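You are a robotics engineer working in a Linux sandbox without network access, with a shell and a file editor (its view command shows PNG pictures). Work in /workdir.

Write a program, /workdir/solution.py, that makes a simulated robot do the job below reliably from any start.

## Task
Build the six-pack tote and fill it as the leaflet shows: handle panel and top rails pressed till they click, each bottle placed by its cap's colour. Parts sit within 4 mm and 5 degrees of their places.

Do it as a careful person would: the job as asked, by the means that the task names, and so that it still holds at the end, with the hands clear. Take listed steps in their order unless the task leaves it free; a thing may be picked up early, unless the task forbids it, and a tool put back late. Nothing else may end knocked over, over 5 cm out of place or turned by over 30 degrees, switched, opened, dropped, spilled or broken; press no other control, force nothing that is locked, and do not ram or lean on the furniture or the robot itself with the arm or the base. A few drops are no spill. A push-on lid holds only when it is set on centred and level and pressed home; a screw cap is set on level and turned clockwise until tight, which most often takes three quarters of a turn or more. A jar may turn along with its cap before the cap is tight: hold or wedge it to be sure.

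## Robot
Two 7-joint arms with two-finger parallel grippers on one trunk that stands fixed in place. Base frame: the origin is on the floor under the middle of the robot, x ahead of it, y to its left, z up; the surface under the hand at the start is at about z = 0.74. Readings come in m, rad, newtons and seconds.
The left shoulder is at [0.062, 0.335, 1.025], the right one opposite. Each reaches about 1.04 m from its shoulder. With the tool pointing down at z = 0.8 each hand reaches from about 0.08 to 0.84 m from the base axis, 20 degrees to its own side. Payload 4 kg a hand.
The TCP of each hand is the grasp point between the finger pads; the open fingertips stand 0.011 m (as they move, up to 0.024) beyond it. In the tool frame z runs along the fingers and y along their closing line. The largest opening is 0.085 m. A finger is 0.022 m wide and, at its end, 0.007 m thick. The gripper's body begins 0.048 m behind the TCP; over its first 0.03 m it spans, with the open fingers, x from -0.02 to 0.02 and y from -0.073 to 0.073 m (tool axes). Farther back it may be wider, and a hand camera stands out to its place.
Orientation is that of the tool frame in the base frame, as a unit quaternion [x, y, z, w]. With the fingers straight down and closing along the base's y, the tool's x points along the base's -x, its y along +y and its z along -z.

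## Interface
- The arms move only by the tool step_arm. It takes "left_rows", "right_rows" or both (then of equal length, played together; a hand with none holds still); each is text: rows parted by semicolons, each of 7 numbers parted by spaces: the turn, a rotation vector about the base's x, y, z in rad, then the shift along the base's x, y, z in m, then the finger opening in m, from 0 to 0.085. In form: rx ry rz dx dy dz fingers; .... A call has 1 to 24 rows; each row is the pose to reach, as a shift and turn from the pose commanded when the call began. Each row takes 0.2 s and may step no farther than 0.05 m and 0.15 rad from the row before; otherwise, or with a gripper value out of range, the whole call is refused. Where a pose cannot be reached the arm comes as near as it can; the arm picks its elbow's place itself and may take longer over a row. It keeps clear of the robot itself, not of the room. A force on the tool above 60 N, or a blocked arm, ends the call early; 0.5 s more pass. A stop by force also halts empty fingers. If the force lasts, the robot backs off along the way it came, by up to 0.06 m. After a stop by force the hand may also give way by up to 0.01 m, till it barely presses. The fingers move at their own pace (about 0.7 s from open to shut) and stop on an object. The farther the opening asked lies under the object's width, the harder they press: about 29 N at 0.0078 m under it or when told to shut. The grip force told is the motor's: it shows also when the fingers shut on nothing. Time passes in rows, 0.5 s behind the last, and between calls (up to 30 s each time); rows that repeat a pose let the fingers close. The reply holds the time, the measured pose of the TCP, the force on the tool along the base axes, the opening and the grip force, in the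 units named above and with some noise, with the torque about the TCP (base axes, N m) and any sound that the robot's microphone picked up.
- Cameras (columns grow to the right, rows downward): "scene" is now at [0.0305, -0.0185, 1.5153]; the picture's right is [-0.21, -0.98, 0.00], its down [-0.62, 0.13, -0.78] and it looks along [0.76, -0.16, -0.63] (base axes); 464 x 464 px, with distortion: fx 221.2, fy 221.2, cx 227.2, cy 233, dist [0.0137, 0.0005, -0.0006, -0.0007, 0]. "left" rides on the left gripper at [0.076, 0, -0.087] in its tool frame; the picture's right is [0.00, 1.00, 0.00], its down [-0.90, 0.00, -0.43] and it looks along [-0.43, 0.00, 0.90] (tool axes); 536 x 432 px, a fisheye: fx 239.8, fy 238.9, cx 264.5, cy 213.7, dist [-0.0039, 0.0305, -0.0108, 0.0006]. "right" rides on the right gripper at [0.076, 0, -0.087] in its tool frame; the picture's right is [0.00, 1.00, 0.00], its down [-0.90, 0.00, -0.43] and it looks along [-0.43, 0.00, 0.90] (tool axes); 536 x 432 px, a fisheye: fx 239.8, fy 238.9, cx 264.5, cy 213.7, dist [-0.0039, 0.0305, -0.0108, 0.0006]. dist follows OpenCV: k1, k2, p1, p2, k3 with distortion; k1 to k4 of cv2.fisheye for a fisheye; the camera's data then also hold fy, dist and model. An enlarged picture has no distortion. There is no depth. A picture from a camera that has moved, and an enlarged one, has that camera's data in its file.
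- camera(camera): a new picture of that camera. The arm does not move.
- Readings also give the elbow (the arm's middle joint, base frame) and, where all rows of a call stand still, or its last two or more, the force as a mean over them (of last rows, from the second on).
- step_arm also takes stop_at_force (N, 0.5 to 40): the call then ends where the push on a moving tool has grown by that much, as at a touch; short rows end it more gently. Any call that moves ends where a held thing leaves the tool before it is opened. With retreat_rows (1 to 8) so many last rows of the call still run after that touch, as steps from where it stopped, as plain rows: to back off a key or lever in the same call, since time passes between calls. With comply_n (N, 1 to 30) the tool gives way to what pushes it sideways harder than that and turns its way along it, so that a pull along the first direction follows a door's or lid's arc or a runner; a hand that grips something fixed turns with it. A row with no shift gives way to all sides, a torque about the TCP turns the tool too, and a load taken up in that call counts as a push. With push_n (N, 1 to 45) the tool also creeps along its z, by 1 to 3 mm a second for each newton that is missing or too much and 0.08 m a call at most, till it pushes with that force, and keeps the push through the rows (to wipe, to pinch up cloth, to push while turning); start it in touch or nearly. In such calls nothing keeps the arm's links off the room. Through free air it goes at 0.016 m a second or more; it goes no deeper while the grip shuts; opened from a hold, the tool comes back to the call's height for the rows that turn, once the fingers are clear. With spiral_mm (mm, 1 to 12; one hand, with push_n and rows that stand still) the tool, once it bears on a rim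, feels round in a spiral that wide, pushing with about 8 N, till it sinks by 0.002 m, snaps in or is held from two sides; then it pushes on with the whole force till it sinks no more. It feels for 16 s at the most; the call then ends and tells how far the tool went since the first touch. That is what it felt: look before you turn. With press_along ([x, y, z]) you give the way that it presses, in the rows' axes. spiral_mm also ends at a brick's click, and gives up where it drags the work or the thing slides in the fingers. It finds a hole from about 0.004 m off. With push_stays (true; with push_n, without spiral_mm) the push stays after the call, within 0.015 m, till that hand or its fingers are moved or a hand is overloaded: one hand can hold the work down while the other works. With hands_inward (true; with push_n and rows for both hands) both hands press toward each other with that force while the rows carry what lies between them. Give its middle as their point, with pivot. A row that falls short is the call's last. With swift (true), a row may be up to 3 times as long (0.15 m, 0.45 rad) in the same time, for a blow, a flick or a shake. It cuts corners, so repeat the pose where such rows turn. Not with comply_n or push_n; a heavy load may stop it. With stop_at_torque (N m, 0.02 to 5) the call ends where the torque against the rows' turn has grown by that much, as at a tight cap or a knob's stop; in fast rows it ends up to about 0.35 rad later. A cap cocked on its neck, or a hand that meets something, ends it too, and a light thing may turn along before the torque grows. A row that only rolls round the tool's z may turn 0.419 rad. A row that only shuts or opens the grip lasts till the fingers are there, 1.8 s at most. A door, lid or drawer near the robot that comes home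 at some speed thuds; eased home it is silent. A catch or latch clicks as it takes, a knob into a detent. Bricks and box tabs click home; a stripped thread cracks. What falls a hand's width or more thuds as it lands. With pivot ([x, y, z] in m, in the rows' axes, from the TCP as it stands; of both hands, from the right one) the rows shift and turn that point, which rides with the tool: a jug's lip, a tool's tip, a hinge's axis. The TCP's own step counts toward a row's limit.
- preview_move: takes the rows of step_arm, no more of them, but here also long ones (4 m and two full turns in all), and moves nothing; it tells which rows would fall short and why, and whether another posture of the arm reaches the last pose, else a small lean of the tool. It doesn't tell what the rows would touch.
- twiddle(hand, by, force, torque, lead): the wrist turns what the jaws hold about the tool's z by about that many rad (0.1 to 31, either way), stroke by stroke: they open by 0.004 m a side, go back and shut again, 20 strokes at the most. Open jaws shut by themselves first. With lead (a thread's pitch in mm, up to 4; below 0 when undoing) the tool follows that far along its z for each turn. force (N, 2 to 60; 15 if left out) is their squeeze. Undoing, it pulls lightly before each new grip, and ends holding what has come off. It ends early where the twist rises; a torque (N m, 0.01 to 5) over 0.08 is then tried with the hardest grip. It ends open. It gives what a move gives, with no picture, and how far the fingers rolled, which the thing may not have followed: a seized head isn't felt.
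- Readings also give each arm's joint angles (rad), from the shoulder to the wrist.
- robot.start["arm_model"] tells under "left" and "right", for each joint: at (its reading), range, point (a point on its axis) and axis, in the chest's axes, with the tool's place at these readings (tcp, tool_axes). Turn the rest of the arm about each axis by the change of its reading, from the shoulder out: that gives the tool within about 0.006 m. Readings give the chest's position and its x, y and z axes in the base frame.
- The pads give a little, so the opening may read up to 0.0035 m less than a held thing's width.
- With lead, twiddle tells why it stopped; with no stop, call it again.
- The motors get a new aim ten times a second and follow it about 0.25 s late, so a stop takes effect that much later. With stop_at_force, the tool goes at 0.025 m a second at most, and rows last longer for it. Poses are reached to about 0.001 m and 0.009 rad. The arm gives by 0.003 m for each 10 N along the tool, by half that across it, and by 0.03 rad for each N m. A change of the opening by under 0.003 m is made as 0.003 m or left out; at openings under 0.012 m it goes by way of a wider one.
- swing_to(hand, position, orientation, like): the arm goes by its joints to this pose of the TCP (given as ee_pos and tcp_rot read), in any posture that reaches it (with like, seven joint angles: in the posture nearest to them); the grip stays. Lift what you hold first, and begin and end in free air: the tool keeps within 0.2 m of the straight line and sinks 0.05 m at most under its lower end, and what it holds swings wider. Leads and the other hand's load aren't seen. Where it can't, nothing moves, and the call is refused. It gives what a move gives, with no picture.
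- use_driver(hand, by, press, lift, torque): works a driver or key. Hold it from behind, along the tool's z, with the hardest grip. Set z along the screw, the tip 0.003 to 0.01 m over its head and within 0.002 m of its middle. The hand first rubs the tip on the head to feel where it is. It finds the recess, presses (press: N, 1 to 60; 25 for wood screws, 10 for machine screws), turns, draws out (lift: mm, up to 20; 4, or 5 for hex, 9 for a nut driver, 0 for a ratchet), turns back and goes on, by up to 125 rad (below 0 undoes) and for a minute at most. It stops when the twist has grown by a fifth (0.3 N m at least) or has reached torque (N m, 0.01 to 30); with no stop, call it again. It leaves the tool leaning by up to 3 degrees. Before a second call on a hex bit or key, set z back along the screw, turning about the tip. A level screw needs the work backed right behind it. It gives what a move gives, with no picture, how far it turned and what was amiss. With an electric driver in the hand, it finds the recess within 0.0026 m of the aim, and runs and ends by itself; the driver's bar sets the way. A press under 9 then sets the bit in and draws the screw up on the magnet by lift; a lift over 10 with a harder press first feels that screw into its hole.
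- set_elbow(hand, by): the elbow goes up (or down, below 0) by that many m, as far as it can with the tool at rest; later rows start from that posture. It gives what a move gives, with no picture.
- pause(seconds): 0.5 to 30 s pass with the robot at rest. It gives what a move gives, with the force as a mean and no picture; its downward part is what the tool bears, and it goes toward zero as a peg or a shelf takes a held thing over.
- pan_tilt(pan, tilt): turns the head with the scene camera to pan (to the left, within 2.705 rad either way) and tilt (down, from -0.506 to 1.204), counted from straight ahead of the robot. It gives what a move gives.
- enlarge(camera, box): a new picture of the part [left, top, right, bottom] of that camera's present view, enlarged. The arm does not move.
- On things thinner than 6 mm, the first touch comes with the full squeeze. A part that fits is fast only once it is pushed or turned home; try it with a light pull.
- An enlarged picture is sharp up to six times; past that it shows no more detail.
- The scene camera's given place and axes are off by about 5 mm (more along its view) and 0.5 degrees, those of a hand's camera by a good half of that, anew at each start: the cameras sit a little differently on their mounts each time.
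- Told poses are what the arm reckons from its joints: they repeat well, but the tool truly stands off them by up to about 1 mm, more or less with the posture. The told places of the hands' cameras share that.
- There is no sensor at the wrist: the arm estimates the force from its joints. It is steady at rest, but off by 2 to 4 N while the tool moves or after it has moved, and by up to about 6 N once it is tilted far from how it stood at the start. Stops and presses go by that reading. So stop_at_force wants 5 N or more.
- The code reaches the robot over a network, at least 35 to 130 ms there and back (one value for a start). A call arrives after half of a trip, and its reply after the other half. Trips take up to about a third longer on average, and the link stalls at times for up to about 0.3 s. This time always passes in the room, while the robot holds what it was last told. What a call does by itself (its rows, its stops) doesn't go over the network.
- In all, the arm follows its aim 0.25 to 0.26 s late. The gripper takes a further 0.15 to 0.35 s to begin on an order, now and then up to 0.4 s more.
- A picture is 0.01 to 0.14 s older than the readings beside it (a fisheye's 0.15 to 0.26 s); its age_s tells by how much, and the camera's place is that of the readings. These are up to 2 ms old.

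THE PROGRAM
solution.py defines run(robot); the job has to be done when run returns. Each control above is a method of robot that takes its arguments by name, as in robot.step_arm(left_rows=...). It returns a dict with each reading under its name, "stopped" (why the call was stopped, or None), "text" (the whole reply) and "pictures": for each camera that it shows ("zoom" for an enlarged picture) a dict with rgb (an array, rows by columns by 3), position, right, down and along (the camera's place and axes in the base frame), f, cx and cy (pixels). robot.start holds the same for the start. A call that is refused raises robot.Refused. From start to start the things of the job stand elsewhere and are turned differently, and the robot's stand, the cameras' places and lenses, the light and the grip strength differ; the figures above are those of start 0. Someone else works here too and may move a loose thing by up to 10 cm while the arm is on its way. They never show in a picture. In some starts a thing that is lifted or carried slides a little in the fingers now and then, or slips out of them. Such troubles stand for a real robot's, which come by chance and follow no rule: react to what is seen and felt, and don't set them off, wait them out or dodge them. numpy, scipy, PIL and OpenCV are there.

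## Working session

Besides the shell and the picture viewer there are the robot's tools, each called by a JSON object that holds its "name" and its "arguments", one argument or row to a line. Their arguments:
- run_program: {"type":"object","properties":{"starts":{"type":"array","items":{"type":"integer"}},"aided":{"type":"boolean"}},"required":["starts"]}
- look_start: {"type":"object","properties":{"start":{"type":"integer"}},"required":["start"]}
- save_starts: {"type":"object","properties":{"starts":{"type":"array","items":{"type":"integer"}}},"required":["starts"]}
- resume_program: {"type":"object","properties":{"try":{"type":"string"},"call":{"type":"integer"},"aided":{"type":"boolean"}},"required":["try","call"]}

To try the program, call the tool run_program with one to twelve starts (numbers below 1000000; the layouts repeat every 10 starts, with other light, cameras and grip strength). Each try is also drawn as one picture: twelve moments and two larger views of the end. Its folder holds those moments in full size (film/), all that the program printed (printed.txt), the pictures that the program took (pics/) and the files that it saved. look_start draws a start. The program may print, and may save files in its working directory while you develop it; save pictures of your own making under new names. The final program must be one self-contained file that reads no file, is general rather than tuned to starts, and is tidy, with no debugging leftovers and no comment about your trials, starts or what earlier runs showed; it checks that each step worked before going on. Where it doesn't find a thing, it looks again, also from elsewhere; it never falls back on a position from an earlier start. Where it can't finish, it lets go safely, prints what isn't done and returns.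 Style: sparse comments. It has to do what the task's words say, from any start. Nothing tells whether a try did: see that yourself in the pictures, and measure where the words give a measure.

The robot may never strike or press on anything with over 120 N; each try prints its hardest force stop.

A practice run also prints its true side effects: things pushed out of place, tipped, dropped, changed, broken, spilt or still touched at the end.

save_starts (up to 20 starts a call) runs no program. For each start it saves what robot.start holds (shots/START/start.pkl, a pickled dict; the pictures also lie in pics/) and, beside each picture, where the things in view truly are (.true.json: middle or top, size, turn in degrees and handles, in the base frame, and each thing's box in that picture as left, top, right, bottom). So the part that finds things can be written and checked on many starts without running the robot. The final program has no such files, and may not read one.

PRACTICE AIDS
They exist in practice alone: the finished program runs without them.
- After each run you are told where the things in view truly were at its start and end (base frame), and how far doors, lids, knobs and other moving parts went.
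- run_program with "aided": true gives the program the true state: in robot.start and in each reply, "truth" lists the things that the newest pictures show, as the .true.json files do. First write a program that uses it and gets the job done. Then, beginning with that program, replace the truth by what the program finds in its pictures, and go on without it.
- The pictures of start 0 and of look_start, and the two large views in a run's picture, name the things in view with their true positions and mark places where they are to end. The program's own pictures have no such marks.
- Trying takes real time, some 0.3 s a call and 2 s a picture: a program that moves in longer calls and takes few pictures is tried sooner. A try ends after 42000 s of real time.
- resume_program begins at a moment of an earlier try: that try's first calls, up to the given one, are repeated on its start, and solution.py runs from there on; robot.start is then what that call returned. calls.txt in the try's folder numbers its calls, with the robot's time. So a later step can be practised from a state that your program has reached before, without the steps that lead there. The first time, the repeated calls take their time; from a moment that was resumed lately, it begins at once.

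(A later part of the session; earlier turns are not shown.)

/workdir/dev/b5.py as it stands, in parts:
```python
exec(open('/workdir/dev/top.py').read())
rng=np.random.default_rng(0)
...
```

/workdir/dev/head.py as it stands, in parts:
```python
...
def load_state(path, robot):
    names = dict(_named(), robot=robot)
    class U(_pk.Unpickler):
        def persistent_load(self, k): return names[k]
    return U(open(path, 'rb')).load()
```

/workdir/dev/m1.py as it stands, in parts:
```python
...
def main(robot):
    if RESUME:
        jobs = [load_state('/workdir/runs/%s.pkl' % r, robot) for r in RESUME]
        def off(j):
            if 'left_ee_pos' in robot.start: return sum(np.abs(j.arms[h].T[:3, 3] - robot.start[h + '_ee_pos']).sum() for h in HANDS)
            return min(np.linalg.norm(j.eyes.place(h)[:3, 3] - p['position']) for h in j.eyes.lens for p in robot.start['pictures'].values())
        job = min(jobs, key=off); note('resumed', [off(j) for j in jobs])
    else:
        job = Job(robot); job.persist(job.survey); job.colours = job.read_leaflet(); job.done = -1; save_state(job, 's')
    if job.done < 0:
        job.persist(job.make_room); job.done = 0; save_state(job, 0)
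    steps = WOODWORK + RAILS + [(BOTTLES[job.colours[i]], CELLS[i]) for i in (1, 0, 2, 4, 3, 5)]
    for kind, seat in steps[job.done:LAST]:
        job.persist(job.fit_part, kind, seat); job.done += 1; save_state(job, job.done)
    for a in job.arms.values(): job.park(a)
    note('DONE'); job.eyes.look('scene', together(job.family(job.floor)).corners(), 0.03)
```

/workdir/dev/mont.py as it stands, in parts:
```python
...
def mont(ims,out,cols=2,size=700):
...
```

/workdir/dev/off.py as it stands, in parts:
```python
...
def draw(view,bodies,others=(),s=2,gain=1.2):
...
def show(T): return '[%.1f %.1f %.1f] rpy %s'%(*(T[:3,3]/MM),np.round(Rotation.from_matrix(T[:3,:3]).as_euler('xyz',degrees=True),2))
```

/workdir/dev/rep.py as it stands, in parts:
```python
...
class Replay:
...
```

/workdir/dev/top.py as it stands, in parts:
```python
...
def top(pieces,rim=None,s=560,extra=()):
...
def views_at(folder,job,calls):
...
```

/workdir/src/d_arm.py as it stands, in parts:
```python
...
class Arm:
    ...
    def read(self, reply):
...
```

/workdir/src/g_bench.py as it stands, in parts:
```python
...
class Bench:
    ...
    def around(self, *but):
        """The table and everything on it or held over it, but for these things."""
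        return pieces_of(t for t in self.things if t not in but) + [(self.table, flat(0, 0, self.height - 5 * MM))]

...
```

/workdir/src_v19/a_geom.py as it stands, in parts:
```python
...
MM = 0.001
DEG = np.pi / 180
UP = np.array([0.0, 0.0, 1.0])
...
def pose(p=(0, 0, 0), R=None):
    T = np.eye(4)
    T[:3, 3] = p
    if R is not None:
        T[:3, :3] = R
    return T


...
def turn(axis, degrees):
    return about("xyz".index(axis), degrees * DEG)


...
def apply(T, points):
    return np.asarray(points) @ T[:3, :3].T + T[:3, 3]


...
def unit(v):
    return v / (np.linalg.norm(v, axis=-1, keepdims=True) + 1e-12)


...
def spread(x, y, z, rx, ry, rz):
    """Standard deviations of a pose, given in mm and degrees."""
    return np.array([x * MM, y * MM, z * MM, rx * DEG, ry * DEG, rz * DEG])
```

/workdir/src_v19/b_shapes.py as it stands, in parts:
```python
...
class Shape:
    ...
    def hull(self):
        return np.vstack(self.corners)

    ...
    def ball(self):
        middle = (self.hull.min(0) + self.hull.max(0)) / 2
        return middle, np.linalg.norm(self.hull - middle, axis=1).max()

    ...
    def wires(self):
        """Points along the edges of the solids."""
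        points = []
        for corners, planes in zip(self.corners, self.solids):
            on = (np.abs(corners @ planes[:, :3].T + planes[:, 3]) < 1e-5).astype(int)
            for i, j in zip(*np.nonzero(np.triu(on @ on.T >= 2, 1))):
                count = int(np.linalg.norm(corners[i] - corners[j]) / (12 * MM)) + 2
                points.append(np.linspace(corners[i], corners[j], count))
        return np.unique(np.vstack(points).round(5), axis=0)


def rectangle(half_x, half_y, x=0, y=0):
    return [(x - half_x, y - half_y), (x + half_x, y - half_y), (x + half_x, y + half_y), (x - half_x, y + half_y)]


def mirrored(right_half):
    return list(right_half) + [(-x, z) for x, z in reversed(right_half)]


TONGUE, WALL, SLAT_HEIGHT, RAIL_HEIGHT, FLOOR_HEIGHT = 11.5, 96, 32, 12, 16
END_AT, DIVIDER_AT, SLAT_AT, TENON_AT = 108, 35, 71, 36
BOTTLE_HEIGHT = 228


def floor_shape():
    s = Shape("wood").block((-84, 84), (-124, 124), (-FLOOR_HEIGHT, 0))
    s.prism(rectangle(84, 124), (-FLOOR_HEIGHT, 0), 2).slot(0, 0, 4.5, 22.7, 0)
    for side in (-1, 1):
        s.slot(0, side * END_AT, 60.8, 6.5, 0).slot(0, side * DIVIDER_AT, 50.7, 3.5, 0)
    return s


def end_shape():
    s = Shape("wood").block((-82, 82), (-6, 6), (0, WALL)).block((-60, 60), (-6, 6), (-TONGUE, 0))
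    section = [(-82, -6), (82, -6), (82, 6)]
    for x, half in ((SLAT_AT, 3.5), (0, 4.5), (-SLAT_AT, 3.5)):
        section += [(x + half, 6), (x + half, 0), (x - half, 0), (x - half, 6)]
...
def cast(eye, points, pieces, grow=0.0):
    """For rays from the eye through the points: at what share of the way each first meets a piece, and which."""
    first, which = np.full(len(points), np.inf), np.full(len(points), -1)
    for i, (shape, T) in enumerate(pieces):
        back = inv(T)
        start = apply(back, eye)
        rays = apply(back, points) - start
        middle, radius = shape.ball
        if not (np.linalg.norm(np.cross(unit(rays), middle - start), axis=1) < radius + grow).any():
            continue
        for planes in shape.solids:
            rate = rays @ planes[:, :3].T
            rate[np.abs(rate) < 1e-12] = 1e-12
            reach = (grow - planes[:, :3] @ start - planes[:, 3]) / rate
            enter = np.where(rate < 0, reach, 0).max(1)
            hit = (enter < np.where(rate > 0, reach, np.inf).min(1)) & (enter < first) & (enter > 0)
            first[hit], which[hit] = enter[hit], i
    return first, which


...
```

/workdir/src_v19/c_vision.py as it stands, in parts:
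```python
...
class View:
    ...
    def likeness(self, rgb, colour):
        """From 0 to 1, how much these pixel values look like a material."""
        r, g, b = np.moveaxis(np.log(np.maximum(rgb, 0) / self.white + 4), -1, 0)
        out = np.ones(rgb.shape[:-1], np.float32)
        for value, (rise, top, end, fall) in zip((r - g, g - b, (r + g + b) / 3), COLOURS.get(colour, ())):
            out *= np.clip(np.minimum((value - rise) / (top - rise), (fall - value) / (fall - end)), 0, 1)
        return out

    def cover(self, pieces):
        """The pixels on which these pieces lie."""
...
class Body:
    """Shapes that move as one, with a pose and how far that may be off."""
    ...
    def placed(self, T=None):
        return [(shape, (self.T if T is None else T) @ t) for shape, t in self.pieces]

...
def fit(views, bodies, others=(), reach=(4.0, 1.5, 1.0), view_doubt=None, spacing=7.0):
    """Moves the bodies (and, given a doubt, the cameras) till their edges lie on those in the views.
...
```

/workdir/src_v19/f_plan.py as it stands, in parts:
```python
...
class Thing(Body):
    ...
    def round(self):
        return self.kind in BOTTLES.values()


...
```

View /tmp/m.png

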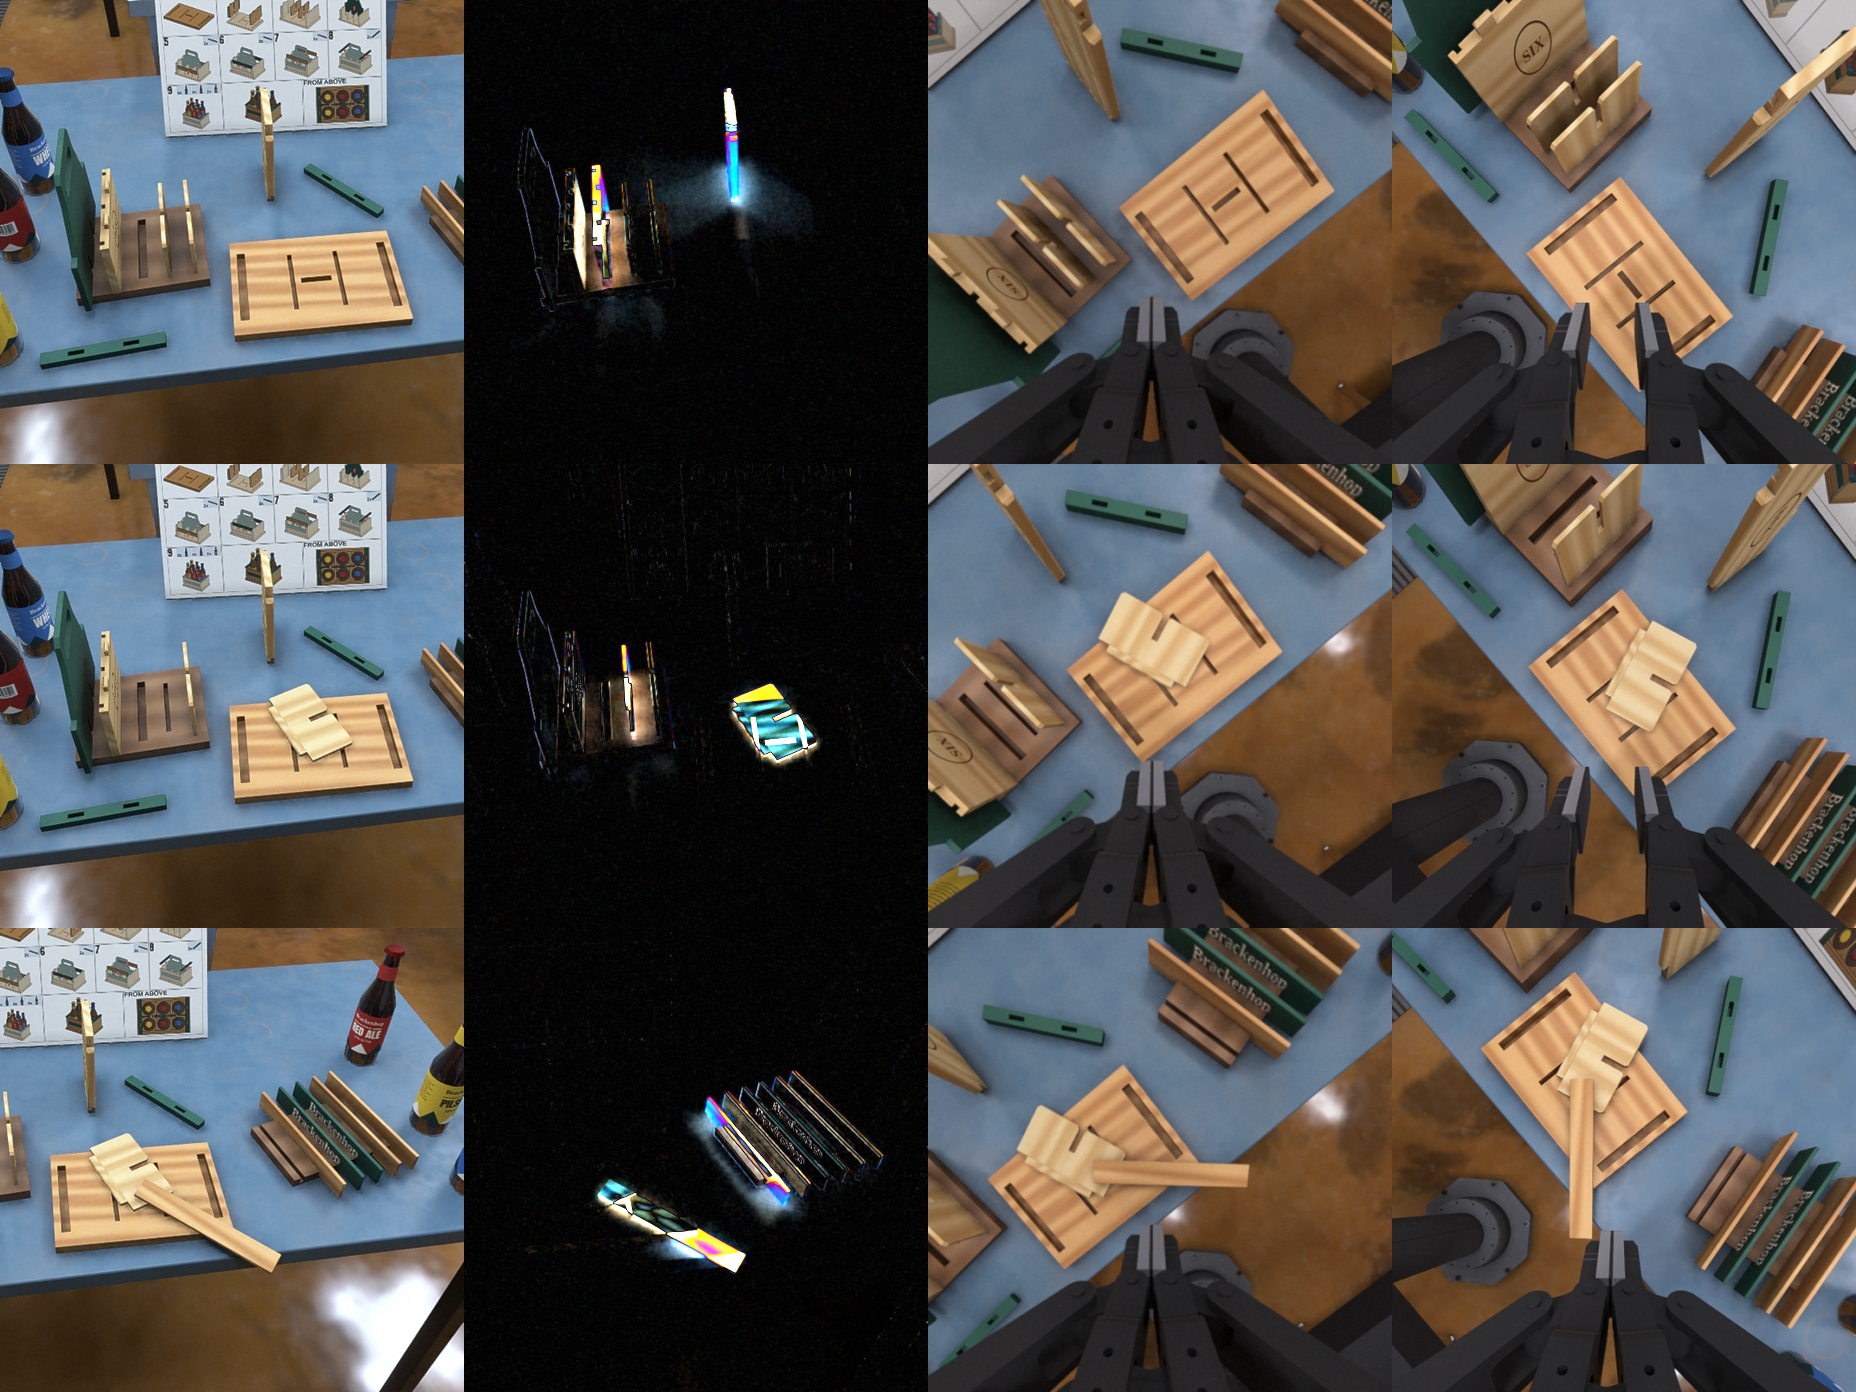

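```bash
cd /workdir; python3 - <<'E'
def sub(f,a,b):
    s=open(f).read(); assert s.count(a)==1,(f,a,s.count(a)); open(f,'w').write(s.replace(a,b))
sub('src/b_shapes.py','''        if not (np.linalg.norm(np.cross(unit(rays), middle - start), axis=1) < radius + grow).any():
            continue
        for planes in shape.solids:
            rate = rays @ planes[:, :3].T
''','''        near = np.flatnonzero(np.linalg.norm(np.cross(unit(rays), middle - start), axis=1) < radius + grow)
        for planes in shape.solids if len(near) else ():
            rate = rays[near] @ planes[:, :3].T
''')
sub('src/b_shapes.py','''(enter < first) & (enter > 0)
            first[hit], which[hit] = enter[hit], i''','''(enter < first[near]) & (enter > 0)
            first[near[hit]], which[near[hit]] = enter[hit], i''')
sub('src/b_shapes.py','''        return np.unique(np.vstack(points).round(5), axis=0)

''','''        return np.unique(np.vstack(points).round(5), axis=0)

    @cached_property
    def skin(self):
        """Points spread over the surface, and their outward normals, each as long as the area it stands for."""
        low, size = self.hull.min(0), np.ptp(self.hull, axis=0)
        counts = np.ceil(size / np.sqrt(size @ np.roll(size, 1) / 100)).astype(int)
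        cells = low + size * (np.array(list(np.ndindex(*counts))) + 0.5) / counts
        points, normals = [], []
        for axis, way in product(range(3), (-1, 1)):
            out, layer = way * np.eye(3)[axis], cells[cells[:, axis] == cells[0, axis]]
            eye = self.ball[0] + 1000 * out
            share = cast(eye, layer, [(self, np.eye(4))])[0]
            on = np.isfinite(share)
            points += list(eye + share[on, None] * (layer[on] - eye))
            normals += [out * np.prod(np.delete(size / counts, axis))] * on.sum()
        return np.array(points), np.array(normals)

    @cached_property
    def flips(self):
        """The half turns after which the shape looks the same, and those after which it does not."""
        middle, found = self.ball[0], ([np.eye(4)], [])
        for axis in "xyz":
            T = pose(middle, turn(axis, 180)) @ pose(-middle)
            found[int(np.linalg.norm(apply(T, self.hull)[:, None] - self.hull, axis=2).min(1).max() > MM)].append(T)
        return found

''')
E
cat > src/c_x_fallen.py <<'E'
# ---------------------------------------------------------------- finding a part that has fallen

def sample(image, pixels, outside):
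    return cv2.remap(image, pixels.astype(np.float32), None, cv2.INTER_NEAREST, borderValue=outside)


class Relief:
    """A map of the height of whatever stands on the table."""
    CORNER, CELL, SIZE = np.array([0.3, -1.0]), 0.003, (340, 600)

    def __init__(self, pieces, level):
        cells = np.dstack(np.meshgrid(*map(np.arange, self.SIZE))).reshape(-1, 2)
        sky = np.array([0.7, 0, 1000])
        share = cast(sky, np.c_[self.CORNER + self.CELL * cells, np.full(len(cells), level)], pieces)[0]
        self.level = level
        self.heights = (sky[2] + np.minimum(share, 1) * (level - sky[2])).reshape(self.SIZE[::-1]).astype(np.float32)

    def rise(self, points):
        """How far each set of points has to go up to rest on the relief."""
        return (sample(self.heights, (points[..., :2] - self.CORNER) / self.CELL, self.level) - points[..., 2]).max(1)


class Clues:
    """How much each pixel of an enlarged view speaks for or against a part of some colour."""

    def __init__(self, view, colour, known, earlier=None, vacated=()):
        self.view, self.eye = view, view.T[:3, 3]
        rays = view.rays(np.dstack(np.meshgrid(*map(np.arange, view.size)))[::2, ::2])
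        pieces = known + view.blockers
        depth, which = (a.reshape(rays.shape[:2]) for a in cast(self.eye, self.eye + rays.reshape(-1, 3), pieces))
        same = np.array([shape.colour not in ("table", "paper", "green" if colour == "wood" else "wood") for shape, _ in pieces] + [True])

        def grown(mask, by):
            return cv2.resize(cv2.dilate(mask.astype(np.uint8), np.ones((by, by))), view.size.tolist()) > 0

        like = 2 * view.likeness(view.image, colour) - 1
        self.votes = np.where(grown(same[which], 3), np.minimum(like, 0), like)
        if earlier:
            low, high = (shrink(earlier.image, np.ones((2, 2))) for shrink in (cv2.erode, cv2.dilate))
            change = np.maximum(low - view.image, view.image - high).max(2) / view.white.mean()
            self.votes = np.where(grown(view.cover(vacated), 11), self.votes, np.minimum(like, np.interp(change, (3, 12), (-0.4, 1))))
        self.votes[view.cover(view.blockers)] = 0
        self.depth = cv2.resize(np.minimum(depth, 9).astype(np.float32), view.size.tolist(), interpolation=cv2.INTER_NEAREST)
        self.range = np.median(depth[depth < 9]) if (depth < 9).any() else 1
        sure = cv2.GaussianBlur(self.votes, (0, 0), 1.5)[::2, ::2] > 0.3
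        self.spots = self.eye + rays[sure] * np.minimum(depth, 1.2 * self.range)[sure, None]

    def rate(self, points, normals, blur):
        """The area of clues that each set of surface points covers."""
        votes = cv2.GaussianBlur(self.votes.astype(np.float32), (0, 0), blur * self.view.f[0] / self.range)
        out = points - self.eye.astype(np.float32)
        distance = np.linalg.norm(out, axis=2)
        pixels = self.view.pixels(out @ self.view.T[:3, :3].astype(np.float32))
        facing = np.maximum(-(normals * out).sum(2), 0) * (distance < sample(self.depth, pixels, 0) + 0.008)
        return (sample(votes, pixels, 0) * facing / distance ** 3).sum(1) * self.range ** 2


def coverage(shape, clues, poses):
    poses = np.array(poses)
    points, normals = (v @ poses[:, :3, :3].transpose(0, 2, 1) for v in shape.skin)
    return sum(c.rate(points + poses[:, None, :3, 3], normals, 2 * MM) for c in clues)


def rummage(shape, clues, relief, rng, count=6):
    """Some poses, the best first, in which a part rests on the relief and covers the clues."""
    spots, middle = np.vstack([c.spots for c in clues]), shape.ball[0]
    skin = [v.astype(np.float32) for v in (shape.skin[0] - middle, shape.skin[1])]
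    if not len(spots):
        return []

    def rate(R, places, blur):
        points, normals = (v @ R.as_matrix().transpose(0, 2, 1).astype(np.float32) for v in skin)
        places = places * (1, 1, 0)
        places[:, 2] = relief.rise(points * (0.96, 0.96, 1) + places[:, None])
        return sum(c.rate(points + places[:, None].astype(np.float32), normals, blur) for c in clues), places

    def jolt(n, yaw, tilt):
        tilts = rng.normal(size=(n, 3)) * (tilt, tilt, 0) * (rng.random((n, 1)) < 0.5)
        return Rotation.from_rotvec(tilts * DEG) * Rotation.from_rotvec(rng.normal(size=(n, 1)) * yaw * DEG * UP)

    n = 6000
    sides = np.array([turn("x", 90), turn("x", -90)] * 4 + [turn(*way) for way in (("x", 0), ("x", 180), ("y", 90), ("y", -90))])
    R = jolt(3 * n, 360, 25) * Rotation.from_matrix(sides[rng.integers(len(sides), size=3 * n)])
    places = spots[rng.integers(len(spots), size=3 * n)] + 0.025 * rng.normal(size=(3 * n, 3))
    scores = rate(R, places, 0.01)[0]
    for keep, step in ((600, 14), (400, 10), (200, 8), (200, 6), (120, 4), (80, 3), (60, 2), (60, 1.5), (40, 1)):
        parents, children = np.repeat(np.argsort(-scores)[:keep], n // keep), n // keep
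        moves = np.arange(len(parents))[:, None] % children > 0
        R = jolt(len(parents), step * moves, step * moves[:, 0, None] * (1, 1, 0)) * R[parents]
        scores, places = rate(R, places[parents] + step * MM * moves * rng.normal(size=(len(parents), 3)), (1 + step / 2) * MM)
        best = scores.reshape(keep, -1).argmax(1) + np.arange(keep) * children
        R, places, scores = R[best], places[best], scores[best]
    found = []
    for i in np.argsort(-scores):
        T = pose(places[i], R[i].as_matrix()) @ pose(-middle)
        if all(np.linalg.norm(apply(T @ flip, shape.hull) - apply(other, shape.hull), axis=1).max() > 0.015
               for other in found for flip in sum(shape.flips, [])):
            found.append(T)
    return found[:count]


E
python3 - <<'E'
s=open('/workdir/src/c_x_fallen.py').read()
s=s.replace('''        tilts = rng.normal(size=(n, 3)) * (tilt, tilt, 0) * (rng.random((n, 1)) < 0.5)''','''        tilts = rng.normal(size=(n, 3)) * (1, 1, 0) * tilt * (rng.random((n, 1)) < 0.5)''').replace('step * moves[:, 0, None] * (1, 1, 0))','step * moves)')
open('/workdir/src/c_x_fallen.py','w').write(s)
E
ls src; cat > dev/r1.py <<'E'
exec(open('/workdir/dev/top.py').read())
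import sys
FALLEN=spread(5,5,5,4,4,4)
ims=[]
for arg in sys.argv[1:]:
    F='/workdir/runs/'+arg[:-2]; n=int(arg[-1])
    job=load_state(F+'/state_d%d.pkl'%n, Replay(F)); c=job.case; thing=c['thing']; shape=thing.pieces[0][0]
    job.table.colour='table'
    b,a,z=views_at(F,job,[c['before'][0],c['after'][0],c['after'][1]]); h=views_at(F,job,c['hands'])
    t0=time.time(); known=job.around(); relief=Relief(known,job.height); rng=np.random.default_rng(0)
    clues=[Clues(a,shape.colour,known,b,thing.placed(thing.origin[0]))]; t1=time.time()
    first=rummage(shape,clues,relief,rng); t2=time.time()
    clues+=[Clues(v,shape.colour,known) for v in [z]+h]
    found=rummage(shape,clues,relief,rng); t3=time.time()
    res=[]
    for T in found:
        for flip in [np.eye(4)]+shape.flips[1][:3 if len(shape.flips[1])==3 else 1]:
            m=pose(shape.ball[0]); body=Body([(shape,inv(m))],T@flip@m,FALLEN)
            fit([z]+h,[body],known,(10,3,1.2)); res.append((body.seen*(body.support-0.4),body,coverage(shape,clues,[body.T@inv(m)])[0]*1e4))
    res.sort(key=lambda r:-r[0])
    print(arg,thing.name,'t %.1f %.1f %.1f %.1f'%(t1-t0,t2-t1,t3-t2,time.time()-t3),'first',show(first[0]@m),'\n second',show(found[0]@m))
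    for r in res[:3]: print('   %.0f %.2f %d cov %.0f'%(r[0],r[1].support,r[1].seen,r[2]),show(r[1].T))
    ims+=[np.clip(clues[0].votes*127+128,0,255).astype(np.uint8)[...,None].repeat(3,2)]+[draw(v,[res[0][1]],known,1) for v in [z]+h]+[np.zeros((9,9,3),np.uint8)]*(2-len(h))
mont(ims,'/tmp/m.png',4,400)
E
python3 dev/r1.py 020_start45:0 020_start45:1 020_start45:2
```

```text
a_geom.py
b_shapes.py
c_vision.py
c_x_fallen.py
d_arm.py
e_eyes.py
f_plan.py
g_bench.py
h_job.py
020_start45:0 end panel t 1.1 1.8 6.0 2.6 first [871.5 -90.0 824.2] rpy [-23.93  86.04 157.17] 
 second [857.7 -88.4 824.8] rpy [169.1   85.23 168.28]
   144 0.87 304 cov 130 [853.7 -88.2 822.2] rpy [ 13.59 -89.37 164.8 ]
   143 0.86 313 cov 132 [853.5 -88.0 821.8] rpy [-1.48 89.67 -2.99]
   141 0.87 302 cov 130 [853.5 -88.2 822.2] rpy [ 14.11 -89.4  164.29]
020_start45:1 divider t 0.9 2.1 6.7 0.5 first [589.0 -115.3 822.1] rpy [ 42.15 -52.98  67.27] 
 second [651.7 -122.7 764.0] rpy [85.98 -2.24 19.98]
   96 0.98 165 cov 123 [655.2 -124.1 759.0] rpy [88.84  0.11 21.19]
   95 0.98 164 cov 122 [655.3 -124.1 758.9] rpy [89.29 -0.02 21.26]
   95 0.98 164 cov 122 [655.2 -124.1 759.1] rpy [ -89.27    0.1  -158.7 ]
020_start45:2 plain slat t 0.9 2.3 7.0 0.2 first [519.4 -207.5 790.7] rpy [-120.71  -24.45   64.42] 
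 second [539.5 -218.7 762.6] rpy [ 104.89    9.23 -126.75]
   87 0.77 237 cov 125 [544.9 -215.7 759.6] rpy [-96.97  -3.01  48.43]
   83 0.78 220 cov 125 [544.8 -215.9 760.8] rpy [  95.55    4.15 -131.45]
```

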